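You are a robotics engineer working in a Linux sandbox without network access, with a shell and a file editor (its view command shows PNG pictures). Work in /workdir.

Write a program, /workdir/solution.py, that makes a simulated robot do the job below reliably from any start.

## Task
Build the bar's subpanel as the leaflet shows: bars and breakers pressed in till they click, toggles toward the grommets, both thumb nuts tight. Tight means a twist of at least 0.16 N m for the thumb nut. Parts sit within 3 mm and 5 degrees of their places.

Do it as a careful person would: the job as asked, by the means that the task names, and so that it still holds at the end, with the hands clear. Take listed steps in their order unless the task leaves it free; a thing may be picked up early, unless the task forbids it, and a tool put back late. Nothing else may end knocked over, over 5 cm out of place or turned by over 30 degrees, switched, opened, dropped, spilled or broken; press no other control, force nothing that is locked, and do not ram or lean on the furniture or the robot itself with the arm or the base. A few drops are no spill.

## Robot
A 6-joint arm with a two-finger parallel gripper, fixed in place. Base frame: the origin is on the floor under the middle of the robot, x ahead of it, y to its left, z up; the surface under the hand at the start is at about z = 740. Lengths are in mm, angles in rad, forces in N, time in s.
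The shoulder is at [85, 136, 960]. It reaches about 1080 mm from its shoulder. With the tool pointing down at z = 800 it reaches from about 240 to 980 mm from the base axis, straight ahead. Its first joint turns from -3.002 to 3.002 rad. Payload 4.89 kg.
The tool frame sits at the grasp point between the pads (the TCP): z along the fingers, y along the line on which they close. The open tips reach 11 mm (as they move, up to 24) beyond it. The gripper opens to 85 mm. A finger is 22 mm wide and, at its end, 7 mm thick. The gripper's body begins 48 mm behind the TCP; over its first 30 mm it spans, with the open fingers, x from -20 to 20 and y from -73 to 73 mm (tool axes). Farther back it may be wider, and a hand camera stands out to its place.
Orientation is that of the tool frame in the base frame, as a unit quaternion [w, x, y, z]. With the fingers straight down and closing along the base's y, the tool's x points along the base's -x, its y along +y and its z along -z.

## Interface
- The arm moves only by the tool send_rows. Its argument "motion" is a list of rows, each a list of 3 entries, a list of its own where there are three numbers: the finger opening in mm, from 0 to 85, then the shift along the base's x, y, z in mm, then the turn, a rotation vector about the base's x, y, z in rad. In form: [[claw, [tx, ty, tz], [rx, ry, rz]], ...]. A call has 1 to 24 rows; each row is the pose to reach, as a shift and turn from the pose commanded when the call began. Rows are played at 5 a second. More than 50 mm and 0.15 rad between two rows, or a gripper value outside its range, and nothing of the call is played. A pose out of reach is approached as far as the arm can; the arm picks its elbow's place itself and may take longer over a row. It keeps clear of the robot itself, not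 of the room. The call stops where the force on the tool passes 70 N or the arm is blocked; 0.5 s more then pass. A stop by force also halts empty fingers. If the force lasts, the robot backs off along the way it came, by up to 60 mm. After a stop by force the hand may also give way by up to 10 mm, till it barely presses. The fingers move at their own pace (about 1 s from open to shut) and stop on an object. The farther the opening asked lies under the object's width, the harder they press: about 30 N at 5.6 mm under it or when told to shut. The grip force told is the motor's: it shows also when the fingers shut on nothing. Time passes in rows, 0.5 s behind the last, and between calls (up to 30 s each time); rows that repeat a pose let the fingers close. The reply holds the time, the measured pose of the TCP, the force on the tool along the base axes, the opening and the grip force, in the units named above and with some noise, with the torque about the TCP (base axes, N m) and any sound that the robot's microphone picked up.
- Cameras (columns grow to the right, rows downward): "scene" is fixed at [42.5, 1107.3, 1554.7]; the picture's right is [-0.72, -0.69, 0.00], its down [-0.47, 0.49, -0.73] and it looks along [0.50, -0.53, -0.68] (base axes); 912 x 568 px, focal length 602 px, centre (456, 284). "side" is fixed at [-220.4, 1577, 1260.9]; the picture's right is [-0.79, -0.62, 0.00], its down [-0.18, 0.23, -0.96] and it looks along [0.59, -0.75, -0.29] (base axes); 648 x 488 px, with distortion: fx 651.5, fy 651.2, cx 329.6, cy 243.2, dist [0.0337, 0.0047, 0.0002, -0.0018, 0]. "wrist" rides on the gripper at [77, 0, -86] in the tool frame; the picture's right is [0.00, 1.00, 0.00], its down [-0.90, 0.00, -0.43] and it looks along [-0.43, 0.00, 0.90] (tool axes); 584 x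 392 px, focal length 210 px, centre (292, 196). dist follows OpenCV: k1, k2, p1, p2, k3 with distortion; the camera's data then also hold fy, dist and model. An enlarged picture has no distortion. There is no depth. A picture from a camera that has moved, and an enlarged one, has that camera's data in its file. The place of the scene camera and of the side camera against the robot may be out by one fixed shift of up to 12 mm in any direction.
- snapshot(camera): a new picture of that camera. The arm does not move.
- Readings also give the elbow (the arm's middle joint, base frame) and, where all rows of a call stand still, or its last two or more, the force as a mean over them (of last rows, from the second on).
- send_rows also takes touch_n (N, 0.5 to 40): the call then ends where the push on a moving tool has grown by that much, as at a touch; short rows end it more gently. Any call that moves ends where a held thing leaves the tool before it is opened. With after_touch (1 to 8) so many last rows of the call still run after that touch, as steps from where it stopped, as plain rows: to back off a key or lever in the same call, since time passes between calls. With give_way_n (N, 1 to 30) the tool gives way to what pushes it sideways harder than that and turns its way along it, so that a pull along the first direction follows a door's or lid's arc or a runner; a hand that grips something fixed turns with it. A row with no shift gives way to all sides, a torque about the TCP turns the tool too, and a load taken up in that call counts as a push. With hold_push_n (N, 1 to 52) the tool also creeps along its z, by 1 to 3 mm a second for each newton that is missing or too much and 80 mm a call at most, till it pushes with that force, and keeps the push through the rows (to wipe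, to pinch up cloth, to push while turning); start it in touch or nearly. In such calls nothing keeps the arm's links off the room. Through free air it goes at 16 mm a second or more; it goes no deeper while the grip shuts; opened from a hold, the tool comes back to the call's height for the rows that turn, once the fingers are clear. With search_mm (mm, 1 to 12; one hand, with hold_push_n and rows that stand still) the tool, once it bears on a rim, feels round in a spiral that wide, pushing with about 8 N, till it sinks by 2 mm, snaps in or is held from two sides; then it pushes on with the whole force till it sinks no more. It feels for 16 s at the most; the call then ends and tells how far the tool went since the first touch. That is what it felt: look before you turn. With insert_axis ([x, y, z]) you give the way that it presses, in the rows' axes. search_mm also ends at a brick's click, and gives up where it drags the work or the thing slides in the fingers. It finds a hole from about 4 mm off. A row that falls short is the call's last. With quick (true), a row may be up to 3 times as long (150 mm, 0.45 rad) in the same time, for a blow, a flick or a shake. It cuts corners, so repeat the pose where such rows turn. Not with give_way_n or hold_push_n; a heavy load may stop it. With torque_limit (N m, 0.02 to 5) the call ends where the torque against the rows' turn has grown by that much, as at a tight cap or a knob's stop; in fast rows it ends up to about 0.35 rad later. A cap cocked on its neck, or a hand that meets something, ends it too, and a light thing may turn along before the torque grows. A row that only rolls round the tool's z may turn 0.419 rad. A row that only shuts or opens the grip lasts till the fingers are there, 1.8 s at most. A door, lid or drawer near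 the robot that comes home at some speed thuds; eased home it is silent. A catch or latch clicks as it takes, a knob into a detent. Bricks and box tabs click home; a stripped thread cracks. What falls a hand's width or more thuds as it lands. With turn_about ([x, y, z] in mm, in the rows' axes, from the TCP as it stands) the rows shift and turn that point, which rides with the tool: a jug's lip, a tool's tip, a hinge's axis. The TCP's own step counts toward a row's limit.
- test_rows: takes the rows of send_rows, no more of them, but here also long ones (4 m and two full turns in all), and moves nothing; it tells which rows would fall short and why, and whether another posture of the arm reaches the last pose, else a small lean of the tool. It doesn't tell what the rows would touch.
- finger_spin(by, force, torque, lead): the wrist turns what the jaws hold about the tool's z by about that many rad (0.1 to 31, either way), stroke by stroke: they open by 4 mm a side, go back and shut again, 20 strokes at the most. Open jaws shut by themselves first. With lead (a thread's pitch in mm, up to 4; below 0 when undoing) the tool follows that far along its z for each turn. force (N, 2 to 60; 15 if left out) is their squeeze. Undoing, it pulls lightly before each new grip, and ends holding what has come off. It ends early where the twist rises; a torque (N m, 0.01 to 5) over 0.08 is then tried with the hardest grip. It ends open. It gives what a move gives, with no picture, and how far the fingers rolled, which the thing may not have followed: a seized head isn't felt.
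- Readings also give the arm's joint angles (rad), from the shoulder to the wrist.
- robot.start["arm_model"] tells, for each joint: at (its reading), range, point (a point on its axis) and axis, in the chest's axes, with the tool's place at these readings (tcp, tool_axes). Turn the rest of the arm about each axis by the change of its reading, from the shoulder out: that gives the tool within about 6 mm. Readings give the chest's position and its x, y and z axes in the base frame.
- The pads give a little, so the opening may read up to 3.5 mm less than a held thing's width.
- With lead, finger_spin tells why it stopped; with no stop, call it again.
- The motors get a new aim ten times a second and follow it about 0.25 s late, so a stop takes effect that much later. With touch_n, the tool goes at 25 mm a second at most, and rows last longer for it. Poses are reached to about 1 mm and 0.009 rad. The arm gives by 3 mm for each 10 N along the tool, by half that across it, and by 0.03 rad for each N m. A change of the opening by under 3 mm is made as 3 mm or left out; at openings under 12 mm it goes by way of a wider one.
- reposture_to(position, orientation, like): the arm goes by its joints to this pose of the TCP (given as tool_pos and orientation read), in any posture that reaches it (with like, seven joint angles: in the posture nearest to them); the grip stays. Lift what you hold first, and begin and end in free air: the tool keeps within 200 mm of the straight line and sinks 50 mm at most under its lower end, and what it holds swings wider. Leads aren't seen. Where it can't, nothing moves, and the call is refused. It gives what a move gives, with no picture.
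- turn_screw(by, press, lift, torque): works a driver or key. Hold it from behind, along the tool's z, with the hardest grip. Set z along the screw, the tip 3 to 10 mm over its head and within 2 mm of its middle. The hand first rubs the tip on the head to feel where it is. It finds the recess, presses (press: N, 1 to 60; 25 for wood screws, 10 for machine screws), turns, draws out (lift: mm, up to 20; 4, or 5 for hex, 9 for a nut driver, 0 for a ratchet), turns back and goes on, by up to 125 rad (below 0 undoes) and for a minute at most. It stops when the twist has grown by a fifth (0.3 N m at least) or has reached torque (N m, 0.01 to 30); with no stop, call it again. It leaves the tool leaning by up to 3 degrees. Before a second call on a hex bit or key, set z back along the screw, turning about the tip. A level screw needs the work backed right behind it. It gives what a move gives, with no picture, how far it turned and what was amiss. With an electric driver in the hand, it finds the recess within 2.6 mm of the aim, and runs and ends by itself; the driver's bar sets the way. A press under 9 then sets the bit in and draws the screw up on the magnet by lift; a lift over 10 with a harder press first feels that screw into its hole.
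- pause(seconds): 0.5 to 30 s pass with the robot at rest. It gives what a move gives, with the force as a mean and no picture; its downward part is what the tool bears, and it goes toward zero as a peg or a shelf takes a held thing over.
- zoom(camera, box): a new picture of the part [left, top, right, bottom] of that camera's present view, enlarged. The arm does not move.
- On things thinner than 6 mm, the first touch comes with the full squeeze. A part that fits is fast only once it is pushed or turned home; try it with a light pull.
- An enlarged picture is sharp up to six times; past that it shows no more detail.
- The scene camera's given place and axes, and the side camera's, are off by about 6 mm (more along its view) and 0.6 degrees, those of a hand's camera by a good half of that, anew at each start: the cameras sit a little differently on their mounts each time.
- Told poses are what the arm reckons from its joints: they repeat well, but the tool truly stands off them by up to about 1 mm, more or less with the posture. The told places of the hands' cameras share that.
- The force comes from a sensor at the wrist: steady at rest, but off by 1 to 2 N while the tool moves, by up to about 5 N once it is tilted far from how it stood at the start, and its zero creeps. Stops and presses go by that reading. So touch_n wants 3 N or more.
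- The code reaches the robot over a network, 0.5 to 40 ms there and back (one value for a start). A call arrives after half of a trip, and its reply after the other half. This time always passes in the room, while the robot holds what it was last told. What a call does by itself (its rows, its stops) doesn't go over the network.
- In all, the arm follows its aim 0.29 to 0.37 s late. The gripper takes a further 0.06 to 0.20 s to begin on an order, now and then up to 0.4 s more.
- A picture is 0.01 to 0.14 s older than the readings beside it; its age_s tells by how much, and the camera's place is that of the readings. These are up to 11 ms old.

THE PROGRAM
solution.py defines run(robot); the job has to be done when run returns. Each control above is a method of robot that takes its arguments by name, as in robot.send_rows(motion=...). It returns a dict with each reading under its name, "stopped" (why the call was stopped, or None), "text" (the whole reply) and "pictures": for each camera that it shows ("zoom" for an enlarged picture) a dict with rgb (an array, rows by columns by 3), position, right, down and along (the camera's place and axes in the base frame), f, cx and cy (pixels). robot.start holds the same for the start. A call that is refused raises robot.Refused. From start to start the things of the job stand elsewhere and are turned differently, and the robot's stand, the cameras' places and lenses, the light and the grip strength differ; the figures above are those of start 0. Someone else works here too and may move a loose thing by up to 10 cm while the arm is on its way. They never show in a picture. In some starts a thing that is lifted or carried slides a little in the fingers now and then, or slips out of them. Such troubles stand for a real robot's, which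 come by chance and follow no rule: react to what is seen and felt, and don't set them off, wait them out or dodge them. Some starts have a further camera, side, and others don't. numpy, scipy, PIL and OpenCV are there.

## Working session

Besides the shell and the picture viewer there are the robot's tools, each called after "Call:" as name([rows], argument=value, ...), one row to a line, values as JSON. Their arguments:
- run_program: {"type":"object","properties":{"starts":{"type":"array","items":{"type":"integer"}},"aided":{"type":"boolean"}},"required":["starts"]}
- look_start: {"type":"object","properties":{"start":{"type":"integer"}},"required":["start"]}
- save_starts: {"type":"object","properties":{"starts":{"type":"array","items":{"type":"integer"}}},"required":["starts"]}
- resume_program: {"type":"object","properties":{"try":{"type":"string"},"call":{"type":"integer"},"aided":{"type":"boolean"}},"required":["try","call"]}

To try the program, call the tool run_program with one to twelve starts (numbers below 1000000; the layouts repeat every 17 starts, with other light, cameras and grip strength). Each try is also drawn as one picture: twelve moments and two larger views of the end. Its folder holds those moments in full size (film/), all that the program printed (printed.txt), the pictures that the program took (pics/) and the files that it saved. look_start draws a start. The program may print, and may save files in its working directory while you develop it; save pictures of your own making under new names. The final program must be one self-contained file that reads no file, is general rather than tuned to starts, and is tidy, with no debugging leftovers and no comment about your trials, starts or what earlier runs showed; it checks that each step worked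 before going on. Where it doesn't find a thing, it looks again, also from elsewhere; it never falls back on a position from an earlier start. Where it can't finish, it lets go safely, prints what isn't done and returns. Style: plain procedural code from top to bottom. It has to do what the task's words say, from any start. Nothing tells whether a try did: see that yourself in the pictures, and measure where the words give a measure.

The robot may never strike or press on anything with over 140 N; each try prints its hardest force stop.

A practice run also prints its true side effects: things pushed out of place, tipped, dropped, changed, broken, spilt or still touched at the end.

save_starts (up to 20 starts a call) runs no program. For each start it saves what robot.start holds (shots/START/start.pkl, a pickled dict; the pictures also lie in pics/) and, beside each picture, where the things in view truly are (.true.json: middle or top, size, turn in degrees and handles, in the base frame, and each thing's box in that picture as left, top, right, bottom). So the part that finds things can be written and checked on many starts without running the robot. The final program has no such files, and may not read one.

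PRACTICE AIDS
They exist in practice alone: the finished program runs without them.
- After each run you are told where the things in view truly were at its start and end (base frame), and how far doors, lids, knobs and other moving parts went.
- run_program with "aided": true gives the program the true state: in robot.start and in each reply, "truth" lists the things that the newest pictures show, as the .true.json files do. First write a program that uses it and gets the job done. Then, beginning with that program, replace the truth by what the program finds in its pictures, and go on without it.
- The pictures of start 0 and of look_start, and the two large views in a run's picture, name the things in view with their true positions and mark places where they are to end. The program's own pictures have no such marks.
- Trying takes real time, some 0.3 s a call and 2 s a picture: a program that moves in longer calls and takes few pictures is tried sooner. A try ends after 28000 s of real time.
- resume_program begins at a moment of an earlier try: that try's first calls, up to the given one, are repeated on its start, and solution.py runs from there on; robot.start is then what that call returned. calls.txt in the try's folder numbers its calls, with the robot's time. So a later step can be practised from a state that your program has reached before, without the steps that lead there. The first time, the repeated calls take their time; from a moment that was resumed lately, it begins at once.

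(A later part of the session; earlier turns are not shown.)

```bash
cd /workdir; grep -E "TROUBLE|LEANT|DECLINED|VALUEERROR|END|TWIN|reach aside|pop" runs/025_*/log.txt | cut -c10-190; for f in runs/025_*/log.txt; do echo -n "$(grep -o snap $f | wc -l)/$(grep -c 'nudge' $f)/$(grep -c 'rose to' $f) "; done; echo; grep -h -E "^[0-9]+s feel .*gap 4[34]" runs/025*/log.txt | awk '{printf "%s ", $4}'; echo; grep -h "found" runs/025*/log.txt | awk '{k=$3; sub(/.*\(/,""); sub(/\)/,""); printf "%s:%s; ", k, $0}' | fold -w 200
```

```text
start119/log.txt:1744s END 13 MB 470 cpu 92.46
start122/log.txt:158s TROUBLE the bar slipped out of the fingers (577.5 -345 814.8) (48.03 -170.21 73.75) gap 31.2 stopped in row 5: the held thing left the tool; 
start122/log.txt:1686s END 13 MB 469 cpu 97.03
start124/log.txt:365s TROUBLE the bar slipped out of the fingers (559.3 -458.1 839.6) (165.84 -57.01 98.96) gap 25.2 stopped in row 6: the held thing left the tool; 
start124/log.txt:494s TWIN (0.01 -0.01 -1) (-0.01 -0.01 1)
start124/log.txt:508s TROUBLE the bar slipped out of the fingers (601.9 -511.1 863.4) (123.14 -4.1 122.76) gap 5.2 stopped in row 8: the held thing left the tool; 
start124/log.txt:603s TWIN (0.06 -0.09 -0.99) (-0.06 -0.09 0.99)
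start124/log.txt:876s TROUBLE the yellow breaker slipped out of the fingers (445.3 -534.7 804.4) (279.69 19.82 63.77) gap 48.4 stopped in row 10: the held thing left the tool;
start124/log.txt:930s TROUBLE the yellow breaker met something over its place (695.4 -515.6 877.5) (29.63 0.21 136.86) gap 44.1 stopped in row 7: the force on the tool changed 
start124/log.txt:1063s TROUBLE the blue breaker met something over its place (670.5 -515.5 877.1) (54.53 0.16 136.46) gap 44.1 stopped in row 6: the force on the tool changed 
start124/log.txt:1789s TROUBLE the thumb nut slipped out of the fingers (438 -442.8 842.7) (287.17 -72.07 102.06) gap 0 stopped in row 4: the held thing left the tool; 
start124/log.txt:2092s END 13 MB 492 cpu 178.21
start126/log.txt:1535s END 13 MB 433 cpu 57.51
start129/log.txt:140s TROUBLE the fingers missed the bar (402.4 -389.5 766.3) (271.58 -124.97 26.22) gap 64.8 None
start129/log.txt:1856s END 13 MB 454 cpu 117.21
start130/log.txt:1608s END 13 MB 447 cpu 68.14
start131/log.txt:577s reach aside 0 1.5 (-0.01 -0.03 8.89)
start131/log.txt:580s reach aside 0 -1.5 (-0.91 -0.83 8.79)
start131/log.txt:582s reach aside 2.5 0 (1.39 1.07 9.09)
start131/log.txt:585s reach aside -2.5 0 (1.39 -0.93 9.89)
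start131/log.txt:588s TROUBLE the fingers met something beside the part (904.1 -120 779.5) (379.38 -89.37 40.27) gap 54.4 stopped in row 3: the force on the tool changed 
start131/log.txt:788s TROUBLE the blue breaker slipped out of the fingers (754.4 -233 895.3) (193.6 -63.5 156.05) gap 3.1 stopped in row 10: the held thing left the tool;
start131/log.txt:1463s TROUBLE the thumb nut slipped out of the fingers (764.2 -109.3 850.9) (287.96 17.08 111.65) gap 0 stopped in row 5: the held thing left the tool; 
start131/log.txt:2099s END 13 MB 472 cpu 130.63
start132/log.txt:131s TROUBLE the fingers missed the bar (480.1 690.9 767.3) (-66.81 -134.89 26.53) gap 28 None
start132/log.txt:1794s END 13 MB 473 cpu 218.8
8/0/4 8/0/4 8/5/4 8/1/4 8/3/4 8/2/4 8/8/4 8/2/4 
1.38 0.66 0.65 1.16 0.51 1.03 1.08 1.05 0.91 0.69 1.29 1.34 1.87 0.23 1.3 0.89 0.8 0.63 1.03 1.11 1.22 0.7 0.95 0.93 1.14 1.35 1.4 1.15 1.4 0.94 1.11 1.09 1.32 1.12 0.62 1.25 2.3 0.59 1.31 0.66 0.66 1.02 1.2 0.81 0.86 0.85 0.91 0.78 0.85 
red:0.72 0.72; blue:0.84 0.77; yellow:0.8; grommet:0.79 0.61; cover:0.59; main:0.72; thumb:0.62 0.76 0.38 0.48; bar:0.68 0.76 0.37 0.53; red:0.81 0.76; blue:0.79 0.75; yellow:0.82; grommet:0.77 0.74; 
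cover:0.67; main:0.76; thumb:0.63 0.67 0.31; bar:0.71 0.69; red:0.77 0.67; blue:0.73 0.69; yellow:0.77; grommet:0.63 0.62; cover:0.64; main:0.8; thumb:0.61 0.69 0.43; bar:0.76 0.66 0.4 0.44; red:0.84 
0.75; blue:0.8 0.78; yellow:0.77; grommet:0.78 0.67; cover:0.65; main:0.79; thumb:0.66 0.61; bar:0.69 0.62; red:0.8 0.75; blue:0.87 0.82; yellow:0.85; grommet:0.75 0.74; cover:0.67; main:0.81; thumb:0
.68 0.62 0.37; bar:0.69 0.67; red:0.88 0.85; blue:0.82 0.76; yellow:0.79; grommet:0.83 0.77; cover:0.65; main:0.78; thumb:0.73 0.68; bar:0.76 0.71; red:0.77 0.75; blue:0.77 0.65; yellow:0.79; grommet:
0.65 0.62; cover:0.62; main:0.74; thumb:0.62 0.7 0.31 0.43; bar:0.59 0.7 0.34 0.52; red:0.84 0.77; blue:0.78 0.74; yellow:0.79; grommet:0.76 0.61; cover:0.65; main:0.8; thumb:0.6 0.59; bar:0.61 0.6; 
```

```bash
cd /workdir; ls; wc -l src/*.py; ls runs | tail -20
```

```text
build.sh
pics
runs
shots
solution.py
src
start0
w
    20 src/0_head.py
    46 src/a_geom.py
   140 src/b_shapes.py
   121 src/c_edges.py
   110 src/d_boxes.py
   247 src/e_search.py
   183 src/f_arm.py
   128 src/g_travel.py
    84 src/h_survey.py
   143 src/i_parts.py
   116 src/j_overview.py
   287 src/k_plan.py
   178 src/l_hands.py
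   234 src/m_fit.py
   186 src/n_again.py
   110 src/o_job.py
  2333 total
022_start116
022_start117
022_start73
023_start73
024_start118
024_start120
024_start121
024_start123
024_start125
024_start126
024_start127
024_start128
025_start119
025_start122
025_start124
025_start126
025_start129
025_start130
025_start131
025_start132
```

```bash
cd /workdir; cat src/0_head.py src/a_geom.py src/b_shapes.py
```

```text
"""Builds the bar's subpanel: bars, breakers, grommets, cover and thumb nuts, in the leaflet's order.

Every thing is a small model of blocks and rods that is fitted to the hand camera's pictures.
Parts that lie on their side are first stood up on a free spot of the bench. Each part is then
taken from above, measured in the hand, put in its place and checked there.
Lengths are in mm, forces in N; a pose is a 4 x 4 matrix in the robot's base frame.
"""
from types import SimpleNamespace

import cv2
import numpy as np
from scipy import ndimage
from scipy.spatial.transform import Rotation

S = SimpleNamespace()
UP = np.array([0.0, 0.0, 1.0])


class Trouble(Exception):
    """A step did not work out as planned."""
# ---------------------------------------------------------------- frames


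def rot(axis, degrees):
    return Rotation.from_euler(axis, degrees, degrees=True).as_matrix()


def frame(R=None, p=(0, 0, 0)):
    T = np.eye(4)
    if R is not None:
        T[:3, :3] = R
    T[:3, 3] = p
    return T


def inv(T):
    return frame(T[:3, :3].T, -T[:3, :3].T @ T[:3, 3])


def apply(T, points):
    return np.asarray(points, float) @ T[:3, :3].T + T[:3, 3]


def shifted(T, by):
    return frame(T[:3, :3], T[:3, 3] + by)


def nudged(T, step):
    """T moved in its own axes by a shift and a rotation vector."""
    return T @ frame(Rotation.from_rotvec(step[3:]).as_matrix(), step[:3])


def turn_of(R):
    return Rotation.from_matrix(R[:3, :3]).as_rotvec()


def angle_between(A, B):
    return np.degrees(np.linalg.norm(turn_of(A[:3, :3].T @ B[:3, :3])))


def unit(v):
    return v / (np.linalg.norm(v, axis=-1, keepdims=True) + 1e-12)


def heading(v):
    return np.degrees(np.arctan2(v[1], v[0]))
# ---------------------------------------------------------------- the things of the job

NOTHING, BLACK, GREY, RED, BLUE, YELLOW, WHITE, ORANGE, BRASS, METAL, COPPER, DIM = range(12)
BRIGHTNESS = np.array([0.85, 0.2, 0.6, 0.5, 0.45, 0.75, 0.95, 0.5, 0.8, 0.9, 0.75, 0.35])


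def block(x, y, z, paint):
    """A row of centre, half sizes, round axis (-1 for none) and paint. A single number spans -n to n."""
    spans = np.array([(-s, s) if np.isscalar(s) else s for s in (x, y, z)], float)
    return [*spans.mean(1), *np.abs(spans[:, 1] - spans[:, 0]) / 2, -1, paint]


def rod(centre, radius, half_length, axis, paint):
    return [*centre, *np.where(np.arange(3) == axis, half_length, radius), axis, paint]


def enclosure_solids():
    """x runs to the right and y to the back, seen from the wall with the grommet notches."""
    solids = [block(115, (77.1, 80), (0, 55), GREY), block(113, 78, (0, 3), DIM),
              block(37.7, (-80, -77.1), (0, 55), GREY), block(115, (-80, -77.1), (0, 29), GREY),
              block(91.5, 38, (0, 10.7), BLACK), block(88.2, (9.8, 30.2), (0, 11.6), COPPER)]
    for s in (-1, 1):
        solids += [block((s * 112.1, s * 115), 80, (0, 55), GREY),
                   block((s * 62.4, s * 115), (-80, -77.1), (0, 55), GREY),
                   block((s * 95.2, s * 113), 8.9, (0, 54.8), GREY),
                   block((s * 115, s * 137), 10, (0, 3), GREY),
                   block((s * 20.2, s * 79.9), (52.6, 67.6), (0, 33.1), BLACK),
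                   block(91.5, (s * 38, s * 40.5), (0, 18), BLACK),
                   rod((s * 102, 0, 60), 3, 9.6, 2, METAL)]
        solids += [rod((s * 50 + k * 19, 60.1, 32), 2, 10.4, 2, BLACK) for k in (-1, 1)]
    return solids + [block((k * 25.4 - 1, k * 25.4 + 1), (13.1, 26.9), (0, 22.9), COPPER) for k in range(-3, 4)]


def breaker_solids(half, toggle, cap):
    """The toggle is toward -y, the slot for the stab under +y."""
    return [block(half, 35.85, (0, 42.3), BLACK), block(half - 0.1, 21.7, (41, 58.2), cap),
            block(toggle, (-16.7, -9.3), (57, 68.2), BLACK),
            rod((0, -28, 7.6), 2.2, half + 0.1, 0, METAL), rod((0, 28, 33.7), 2.2, half + 0.1, 0, METAL)]


def bar_solids():
    return ([block(26.8, 6.6, (0, 14.2), METAL)]
            + [rod((k * 9, 0, 6.5), 2.1, 6.65, 1, BLACK) for k in (-1, 0, 1)]
            + [rod((k * 9, 0, 13), 3.4, 3.6, 2, METAL) for k in (-1, 0, 1)]
            + [block((k * 9 - 0.5, k * 9 + 0.5), 3, (15, 16.65), BLACK) for k in (-1, 0, 1)]
            + [rod((k * 19, 0, 7.1), 2.5, 7.15, 2, BLACK) for k in (-1, 1)])


def grommet_solids():
    return [block(15.6, (2.3, 7.9), (0, 29), ORANGE), block(15.6, (-7.9, -2.3), (0, 29), ORANGE),
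            block(11.2, 2.4, (3.4, 29), ORANGE), rod((0, 0, 15.3), 8, 7.95, 1, BLACK)]


def nut_solids():
    return [rod((0, 0, 11), 8.9, 11, 2, BRASS), rod((0, 0, 27.5), 12, 5.5, 2, BRASS),
            rod((0, 0, 16.5), 3.2, 16.55, 2, BLACK)]


def cover_solids():
    solids = []
    for s in (-1, 1):
        solids += [block(21.2, (s * 50.6, s * 57.4), (2, 20.5), BLACK), block(114.8, (s * 23.2, s * 79.9), (0, 3), GREY),
                   block((s * 89.7, s * 114.8), 23.2, (0, 3), GREY), rod((s * 102, 0, 1.5), 3.8, 1.55, 2, BLACK)]
    return solids


def resting(solids, R):
    """The pose in which the solids, turned by R, rest on the level z = 0 with their middle over the origin."""
    solids = np.array(solids, float)
    down = np.abs(R[2]) * solids[:, 3:6]
    drop = down.sum(1)
    for m in np.flatnonzero(solids[:, 6] >= 0):
        along = down[m, int(solids[m, 6])]
        drop[m] = along + np.sqrt(max(0, (down[m] ** 2).sum() - along ** 2))
    middle = R @ ((solids[:, :3] - solids[:, 3:6]).min(0) + (solids[:, :3] + solids[:, 3:6]).max(0)) / 2
    return frame(R, [-middle[0], -middle[1], -(solids[:, :3] @ R[2] - drop).min()])


def grip(axis, x, y, z, floor=None, fits=False, liking=0):
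    """Two opposite faces of a block, across the axis. The pads stay above floor; fits marks a grip for the assembly."""
    shape = np.array(block(x, y, z, NOTHING))
    return dict(axis=axis, centre=shape[:3], half=shape[3:6], width=2 * shape[3 + axis], floor=floor, fits=fits, liking=liking)


def kind_of(solids, mark, usual, unusual=(), grips=(), alike=1, **assembly):
    """A kind of thing: its solids, the ways in which it can rest, its grips and the number of turns that look alike.

    The mark gives it away: a paint (NOTHING for dark dots), the paint around it, its height and its width.
    For the assembly: at hover above its place it is above all its neighbours, at entry it is still free, and
    below seat it has found its way in. It is pushed in the grip with push; the finger tips may press on its spot.
    """
    solids = np.array(solids, float)
    low, high = (solids[:, :3] - solids[:, 3:6]).min(0), (solids[:, :3] + solids[:, 3:6]).max(0)
    return dict(solids=solids, mark=mark, middle=(low + high) / 2, radius=np.linalg.norm(high - low) / 2,
                usual=[resting(solids, R) for R in usual], unusual=[resting(solids, R) for R in unusual],
                grips=grips, alike=alike, looks={}, grasps={}, **assembly)


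def breaker_kind(half, toggle, cap):
    return kind_of(breaker_solids(half, toggle, cap), (BLACK, WHITE, 45, 35) if cap == WHITE else (cap, BLACK, 25, 18),
                   [rot("y", 90), rot("y", -90), np.eye(3)], [rot("x", 90), rot("x", -90)],
                   [grip(1, half, 21.7, (42.3, 58.2), 43.3, True), grip(1, half, 35.85, (0, 42.3), liking=0.2),
                    grip(2, half, (-2, 20), (0, 58.2)), grip(0, half, 30, (10, 55))],
                   hover=78, entry=16, seat=4, push=34, spot=(0, 8, 58.2), clicks=True)


KINDS = {
    "enclosure": kind_of(enclosure_solids(), None, [np.eye(3)]),
    "red breaker": breaker_kind(12, 5.5, RED),
    "blue breaker": breaker_kind(12, 5.5, BLUE),
    "yellow breaker": breaker_kind(12, 5.5, YELLOW),
    "grommet": kind_of(grommet_solids(), (ORANGE, ORANGE, 20, 14), [np.eye(3), rot("x", 90)], [rot("y", 90), rot("x", 180)],
                       [grip(1, 12, 7.9, (9, 29), 9, True), grip(0, 15.6, 7.9, (0, 29)), grip(2, 12, 7.9, (0, 29)),
                        grip(1, 15.6, 7.9, (0, 29))],
                       alike=2, hover=45, entry=34, seat=3, push=8, spot=(0, 0, 29), clicks=False),
    "cover": kind_of(cover_solids(), (YELLOW, GREY, 15, 14), [np.eye(3)], [],
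                     [grip(axis, 21.2, (s * 50.6, s * 57.4), (3, 20.5), 4.5, True, axis) for axis in (1, 0) for s in (-1, 1)],
                     alike=2, hover=40, entry=28, seat=3, push=2, spot=None, clicks=False),
    "main breaker": breaker_kind(24.8, 19, WHITE),
    "thumb nut": kind_of(nut_solids(), (BRASS, BRASS, 15, 16), [rot("x", 82.2), np.eye(3)], [rot("x", 180)],
                         [grip(0, 12, 1, (22, 33), 23.5, True), grip(0, 12, 1, (22, 33)),
                          grip(0, 8.9, 1, (2, 20), liking=-0.3), grip(2, 8, 8, (0, 33), liking=-0.3)],
                         alike=12, hover=35, entry=17, seat=9.3, push=2, spot=None, clicks=False),
    "bar": kind_of(bar_solids(), (NOTHING, METAL, 13, 24), [rot("x", 90), np.eye(3)], [rot("x", 180), rot("y", 90)],
                   [grip(0, 26.8, 6.6, (0, 14.2), 2, True), grip(0, 26.8, 6.6, (0, 14.2)), grip(1, 12, 6.6, (0, 14.2)),
                    grip(2, 12, 6.6, (0, 16.6))],
                   alike=2, hover=42, entry=14, seat=5, push=10, spot=(0, 0, 16.6), clicks=True),
}
KINDS["cover"]["usual"].insert(0, shifted(KINDS["cover"]["usual"][0], 12 * UP))  # on its wooden rest

# The leaflet's steps: each part with its place in the enclosure. The silver bar goes left, the brass one right.
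STEPS = [
    ("bar", (-50, 60.1, 33.1)), ("bar", (50, 60.1, 33.1)),
    ("main breaker", (-63.5, 0, 11.6)),
    ("red breaker", (-25.4, 0, 11.6)), ("blue breaker", (0, 0, 11.6)), ("yellow breaker", (25.4, 0, 11.6)),
    ("blue breaker", (50.8, 0, 11.6)), ("red breaker", (76.2, 0, 11.6)),
    ("grommet", (-50, -78.55, 26.2)), ("grommet", (50, -78.55, 26.2)),
    ("cover", (0, 0, 55)),
    ("thumb nut", (-102, 0, 58)), ("thumb nut", (102, 0, 58)),
]
```

```bash
cd /workdir; cat src/f_arm.py src/g_travel.py
```

```text
# ---------------------------------------------------------------- the arm


def measure_arm(start):
    """Takes the lengths of the links and the joints' ranges from the robot's own model."""
    model = start["arm_model"]
    used = [0, 1, 3, 4, 5, 6]
    points = np.array(model["point"])[used] + start["chest position"]
    axes = unit(np.array(model["axis"])[used])

    def apart(a, b, axis):
        return np.linalg.norm(np.cross(b - a, axis))

    S.base = np.array([*points[0, :2], points[1, 2]])
    S.upper_arm, S.forearm = apart(points[1], points[2], axes[1]), apart(points[2], points[3], axes[1])
    S.wrist_side = (points[4] - points[0]) @ axes[1]
    S.wrist_offset = apart(points[4], points[5], axes[5])
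    S.hand_length = (np.add(model["tcp"], start["chest position"]) - points[4]) @ axes[5]
    S.limits = np.array(model["range"])[used] + [0.1, -0.1]
    S.limits[2, 0] = 0.12
    S.limits[4] = [0.45, 2.42]  # folded further, the hand comes too near the forearm


def wrist_axes(position, z):
    """For a TCP and a tool's z: the wrist's middle, the shoulder's axis and the middle wrist joint's axis."""
    wrist = position - S.hand_length * z
    out = wrist - S.base
    swing = np.arctan2(out[..., 1], out[..., 0]) - np.arcsin(np.minimum(1, S.wrist_side / np.hypot(out[..., 0], out[..., 1])))
    shoulder = np.stack([-np.sin(swing), np.cos(swing), 0 * swing], -1)
    return wrist, shoulder, unit(np.cross(z, shoulder))


def solve_arm(poses):
    """The joint angles at these poses, by how far each is out of reach (mm), and points along the arm."""
    z = poses[..., :3, 2]
    wrist, shoulder, link = wrist_axes(poses[..., :3, 3], z)
    ahead = np.cross(shoulder, UP)
    knuckle = wrist - S.wrist_offset * link
    out, rise = ((knuckle - S.base) * ahead).sum(-1), knuckle[..., 2] - S.base[2]
    a, b = S.upper_arm, S.forearm
    bend = np.arccos(np.clip((out ** 2 + rise ** 2 - a * a - b * b) / (2 * a * b), -1, 1))
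    lift = np.arctan2(out, rise) - np.arctan2(b * np.sin(bend), a + b * np.cos(bend))
    pitch = np.arctan2(-link[..., 2], (link * ahead).sum(-1))
    roll = np.arctan2((poses[..., :3, 1] * link).sum(-1), -(poses[..., :3, 0] * link).sum(-1))
    joints = np.stack([np.arctan2(ahead[..., 1], ahead[..., 0]), lift, bend, lift + bend - pitch,
                       np.arccos(np.clip((z * shoulder).sum(-1), -1, 1)), roll], -1)
    longest = np.sqrt(a * a + b * b + 2 * a * b * np.cos(S.limits[2, 0] + 0.01))
    beyond = out - np.sqrt(np.maximum(longest ** 2 - rise ** 2, 0))
    elbow = S.base + a * (np.sin(lift)[..., None] * ahead + np.cos(lift)[..., None] * UP)
    side = S.wrist_side * shoulder
    chain = [(poses[..., :3, 3] - 140 * z, wrist - 25 * z, 5), (wrist, knuckle - 20 * link, 4),
             (knuckle, knuckle - 1.15 * side, 5), (knuckle - side, elbow, 11), (elbow + side, S.base + side, 8)]
    spheres = [p + (q - p) * t for p, q, count in chain for t in np.linspace(0, 1, count)]
    return joints, beyond, np.stack(spheres, -2)


def reachable(poses, spare=0.0):
    joints, beyond, spheres = solve_arm(poses)
    out = np.linalg.norm(spheres[..., :15, :2] - S.base[:2], axis=-1)
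    off_base = (out[..., :5] > 280).all(-1) & ((out > 295) | (spheres[..., :15, 2] > S.base[2])).all(-1)
    return ((joints >= S.limits[:, 0]) & (joints <= S.limits[:, 1])).all(-1) & (beyond <= -spare + 0.5) & off_base


def tool_poses(positions, z, rolls):
    """Tool poses from TCPs, directions of the fingers and angles of the last joint."""
    link = wrist_axes(positions, z)[2]
    x = -link * np.cos(rolls)[..., None] - np.cross(z, link) * np.sin(rolls)[..., None]
    poses = np.tile(np.eye(4), rolls.shape + (1, 1))
    poses[..., :3, :] = np.stack([x, np.cross(z, x), z, positions], -1)
    return poses


def pulled_in(poses):
    """The poses, each drawn toward the shoulder as far as the arm needs to reach it."""
    poses = np.array(poses)
    joints, beyond, _ = solve_arm(poses)
    poses[..., 0, 3] -= np.maximum(beyond, 0) * np.cos(joints[..., 0])
    poses[..., 1, 3] -= np.maximum(beyond, 0) * np.sin(joints[..., 0])
    return poses


def line(A, B, count):
    """count poses from A (left out) straight to B."""
    t = np.arange(1, count + 1)[:, None] / count
    poses = np.tile(np.eye(4), (count, 1, 1))
    poses[:, :3, :3] = Rotation.from_rotvec(t * turn_of(B[:3, :3] @ A[:3, :3].T)).as_matrix() @ A[:3, :3]
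    poses[:, :3, 3] = A[:3, 3] + t * (B[:3, 3] - A[:3, 3])
    return poses


def rows_needed(A, B, step):
    return int(max(1, np.ceil(np.linalg.norm(B[:3, 3] - A[:3, 3]) / step), np.ceil(angle_between(A, B) / 7)))


def swing(A, B, step, droop):
    """Poses from A (left out) to B round the robot's base, with the last joint kept in its range.

    With droop the fingers point more nearly down on the way.
    """
    ends = np.array([A, B])
    out = ends[:, :3, 3] - S.base
    polar = np.column_stack([np.hypot(out[:, 0], out[:, 1]), np.arctan2(out[:, 1], out[:, 0]), ends[:, 2, 3],
                             solve_arm(ends)[0][:, 5], ends[:, :3, 2]])
    t = np.linspace(0, 1, 121)
    mixed = polar[0] + t[:, None] * (polar[1] - polar[0])
    positions = np.column_stack([S.base[0] + mixed[:, 0] * np.cos(mixed[:, 1]), S.base[1] + mixed[:, 0] * np.sin(mixed[:, 1]), mixed[:, 2]])
    poses = tool_poses(positions, unit(mixed[:, 4:] - np.outer(4 * droop * t * (1 - t), UP)), mixed[:, 3])
    turns = Rotation.from_matrix(poses[1:, :3, :3] @ poses[:-1, :3, :3].transpose(0, 2, 1)).magnitude()
    effort = np.maximum(np.linalg.norm(np.diff(positions, axis=0), axis=1) / step, turns / 0.115) + 1e-6
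    effort = np.concatenate([[0], np.cumsum(effort)])
    chosen = np.searchsorted(effort, np.linspace(0, effort[-1], int(np.ceil(effort[-1])) + 1)[1:])
    return poses[np.minimum(chosen, 120)]


def note(reply):
    """Takes in the readings of a reply."""
    w, x, y, z = reply["orientation"]
    S.tool = frame(Rotation.from_quat([x, y, z, w]).as_matrix(), reply["tool_pos"])
    S.reply = reply
    S.force = np.array(reply.get("mean force", reply["ft_force"]), float)
    heard = str(reply.get("heard"))
    S.snaps, S.pops = S.snaps + heard.count("snap"), S.pops + heard.count("pop")
    if "heard" in reply.get("text", ""): say("HEARD", reply.get("heard"))  #D
    if "leant" in reply.get("text", "") or "hardest press" in reply.get("text", "") and not S.__dict__.get("leant"): S.leant = True; say("LEANT", S.tool[:3, 3], reply["joint angles"], [l for l in reply["text"].split("\n") if "leant" in l or "hardest" in l])  #D
    return reply


def clicked():
    """Whether a part has clicked home in this step, and every one that popped out meanwhile has too."""
    return S.snaps > S.pops


def holds():
    return abs(S.reply["finger_gap"] - S.held["width"] + 1) < 3.5 and S.reply["finger_force"] > 5


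def send(poses, gap=None, **options):
    """One call of rows through these poses; the rows count from where the tool now stands."""
    S.gap = S.gap if gap is None else float(np.clip(gap, 0, 85))
    rows = [[S.gap, (T[:3, 3] - S.tool[:3, 3]).tolist(), turn_of(T[:3, :3] @ S.tool[:3, :3].T).tolist()] for T in poses]
    reply = note(S.robot.send_rows(motion=rows, **options))
    if S.held is not None and ("left the tool" in str(reply["stopped"]) or not holds()):
        raise Trouble("the " + S.held["kind"] + " slipped out of the fingers")
    return reply


def distance_between(A, B):
    return np.linalg.norm(A[:3, 3] - B[:3, 3]) + 3 * angle_between(A, B)


def follow(poses, gap=None, turn_back=True):
    """Goes through the poses in free air and comes to rest at the last; where the arm declines, it backs out."""
    poses = list(poses) + [poses[-1]]
    passed = [S.tool]
    while poses:
        rows = []
        while poses and len(rows) < 22:
            last = rows[-1] if rows else S.tool
            rows.append(line(last, poses[0], rows_needed(last, poses[0], 48))[0])
            if np.allclose(rows[-1], poses[0], atol=1e-6):
                poses.pop(0)
        reply = send(rows, gap)
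        passed += rows
        if reply["stopped"]:
            raise Trouble("a move was stopped: " + str(reply["stopped"]))
        if np.linalg.norm(S.tool[:3, 3] - rows[-1][:3, 3]) > 25 or angle_between(S.tool, rows[-1]) > 8:
            say("DECLINED", S.tool[:3, 3], reply["joint angles"], [l for l in reply["text"].split("\n") if "short" in l])  #D
            if turn_back:
                reached = np.argmin([distance_between(T, S.tool) for T in passed])
                follow(passed[:reached + 1][::-1][:6], turn_back=False)
            raise Trouble("the arm did not get where it was sent")


def settle(T, within=0.3):
    """Takes out what is left between the tool and the pose T."""
    for _ in range(3):
        if np.linalg.norm(S.tool[:3, 3] - T[:3, 3]) < within and angle_between(S.tool, T) < within:
            return
        follow([T])


def slide(T, step=25, gap=None):
    follow(line(S.tool, T, rows_needed(S.tool, T, step)), gap)
# ---------------------------------------------------------------- getting about without touching anything

DOWN = np.diag([-1.0, 1.0, -1.0])
ARM_RADII = np.repeat([50, 58, 68, 72, 78], [5, 4, 5, 11, 8])  # from the hand to the shoulder, with room to spare


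def others(*without):
    return [t for t in S.things if not any(t is other for other in without)]


def obstacles(*without):
    """The boxes of everything known on the bench, but for the given things."""
    return np.vstack([S.boards, S.clutter, thing_boxes(others(*without))])


def blockers_of(*without):
    """The boxes that can hide something from the camera."""
    return np.vstack([S.boards, thing_boxes(others(*without))])


def clearance(poses, gap, world, load=NO_BOXES, limit=15):
    """At each pose, the least distance (up to limit) from the hand, its load and the arm to the world."""
    poses = np.asarray(poses)
    hand = hand_boxes(gap)
    spheres = solve_arm(poses)[2]
    least = least_gaps(poses, np.vstack([hand, load]), world, limit)
    least = np.minimum(least, lowest(placed(hand[2:], poses)).min(1) - S.bench)
    least = np.minimum(least, (spheres[..., 2] - ARM_RADII).min(1) - S.bench)
    tall = world[2 * world[:, 2] - lowest(world) > (spheres[..., 2] - ARM_RADII).min() - limit]
    if len(tall):
        least = np.minimum(least, (room_around(spheres.reshape(-1, 3), tall).reshape(len(poses), -1) - ARM_RADII).min(1))
    return least


def raised(T, by):
    return pulled_in(shifted(T, by * UP))


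def route(A, B, gap, world, load=NO_BOXES, step=45):
    """The lowest way from A to B that stays clear: up, round the base, and down. None if there is none."""
    wanted = np.minimum(10, clearance([A, B], gap, world, load) - 1.5)
    for droop, extra in ((droop, extra) for droop in (0, 1.5) for extra in (0, 25, 55, 90, 130, 180, 240, 320)):
        level = max(A[2, 3], B[2, 3]) + extra
        top_a, top_b = raised(A, level - A[2, 3]), raised(B, level - B[2, 3])
        across = pulled_in(swing(top_a, top_b, 15, droop))
        rise, sink = line(A, top_a, rows_needed(A, top_a, 20)), line(top_b, B, rows_needed(top_b, B, 20))
        if not reachable(across).all() or clearance(across, gap, world, load).min() < min(10, wanted.min() + extra / 4):
            continue
        if all(clearance(leg, gap, world, load).min() >= least for leg, least in zip((rise, sink), wanted)):
            return [*line(A, top_a, rows_needed(A, top_a, step)), *pulled_in(swing(top_a, top_b, step, droop)),
                    *line(top_b, B, rows_needed(top_b, B, step))]
    return None


def load_boxes():
    return NO_BOXES if S.held is None else boxes_of(KINDS[S.held["kind"]]["solids"], S.held["in hand"])


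def travel(T, gap=None):
    """Takes the hand, with what it holds, to the pose T."""
    world, load = obstacles(S.held), load_boxes()
    width = max(S.gap, gap or 0) if S.held is None else S.held["width"]
    way = route(S.tool, T, width, world, load, 45 if S.held is None else 32)
    if way is None:
        raise Trouble("no clear way for the hand")
    follow(way, gap)


# ---------------------------------------------------------------- taking pictures


def make_view(picture):
    u, _, vt = np.linalg.svd(np.stack([picture["right"], picture["down"], picture["along"]], 1))
    told = frame(u @ vt, picture["position"] - S.camera_shift)
    tone = cv2.GaussianBlur(np.sqrt(picture["rgb"].astype(np.float32) / 255 + 0.02), (0, 0), 0.8)
    return dict(told=told, pose=nudged(told, S.camera_error), f=picture["f"], rgb=picture["rgb"], tone=tone,
                centre=np.array([picture["cx"], picture["cy"]]) - 0.5, tool=S.tool,
                hand=placed(hand_boxes(S.reply["finger_gap"]), S.tool))


def look(points=None, margin=0):
    """A picture from the hand's camera, enlarged onto the points and margin mm around them."""
    height, width = S.lens["rgb"].shape[:2]
    box = [0, 0, width, height]
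    if points is not None:
        now = dict(S.lens, pose=S.tool @ S.mount)
        points = np.atleast_2d(points)
        depth = np.maximum(apply(inv(now["pose"]), points)[:, 2:], 30)
        pixels, pad = project(now, points), margin * now["f"] / depth
        low, high = (pixels - pad).min(0), (pixels + pad).max(0)
        half = np.array([width, height]) / 2 * np.clip(((high - low) / [width, height]).max(), 1 / 6, 1)
        middle = np.clip((low + high) / 2, half, [width, height] - half)
        box = np.rint([*(middle - half), *(middle + half)]).astype(int).tolist()
    return make_view(S.robot.zoom(camera="wrist", box=box)["pictures"]["zoom"])


def viewpoint(target, distance, facing, slant):
    """The tool pose whose camera looks along the heading facing, slant degrees off the plumb line, at the target."""
    R = rot("z", facing) @ rot("y", 13 - slant) @ DOWN
    sight = rot("z", facing) @ rot("y", -slant) @ -UP
    return frame(R, target - distance * sight - R @ S.mount[:3, 3])


def arrives(way):
    """Follows a way, and tells whether the arm got to its end; near its own stand it may decline."""
    try:
        follow(way)
    except Trouble as trouble:  #D
        say("NOT ARRIVED", trouble, way[-1][:3, 3], S.tool[:3, 3], solve_arm(way[-1])[0], S.reply["joint angles"], S.reply["text"][-200:].replace("\n", "|")); return False  #D
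    except Trouble:
        return False
    return True


def go_look(target, distance, facings, slants=(13, 26, 40, 52)):
    """Takes the camera to the first of these views of the target that is within reach and clear."""
    poses = np.array([viewpoint(target, distance, facing, slant) for slant in slants for facing in facings])
    poses = poses[reachable(poses, 5)]
    world = obstacles()
    for T in poses:
        way = clearance([T], S.gap, world)[0] > 12 and route(S.tool, T, S.gap, world)
        if way and arrives(way):
            return True
    return False


def outward(point):
    return heading(point - S.base)
```

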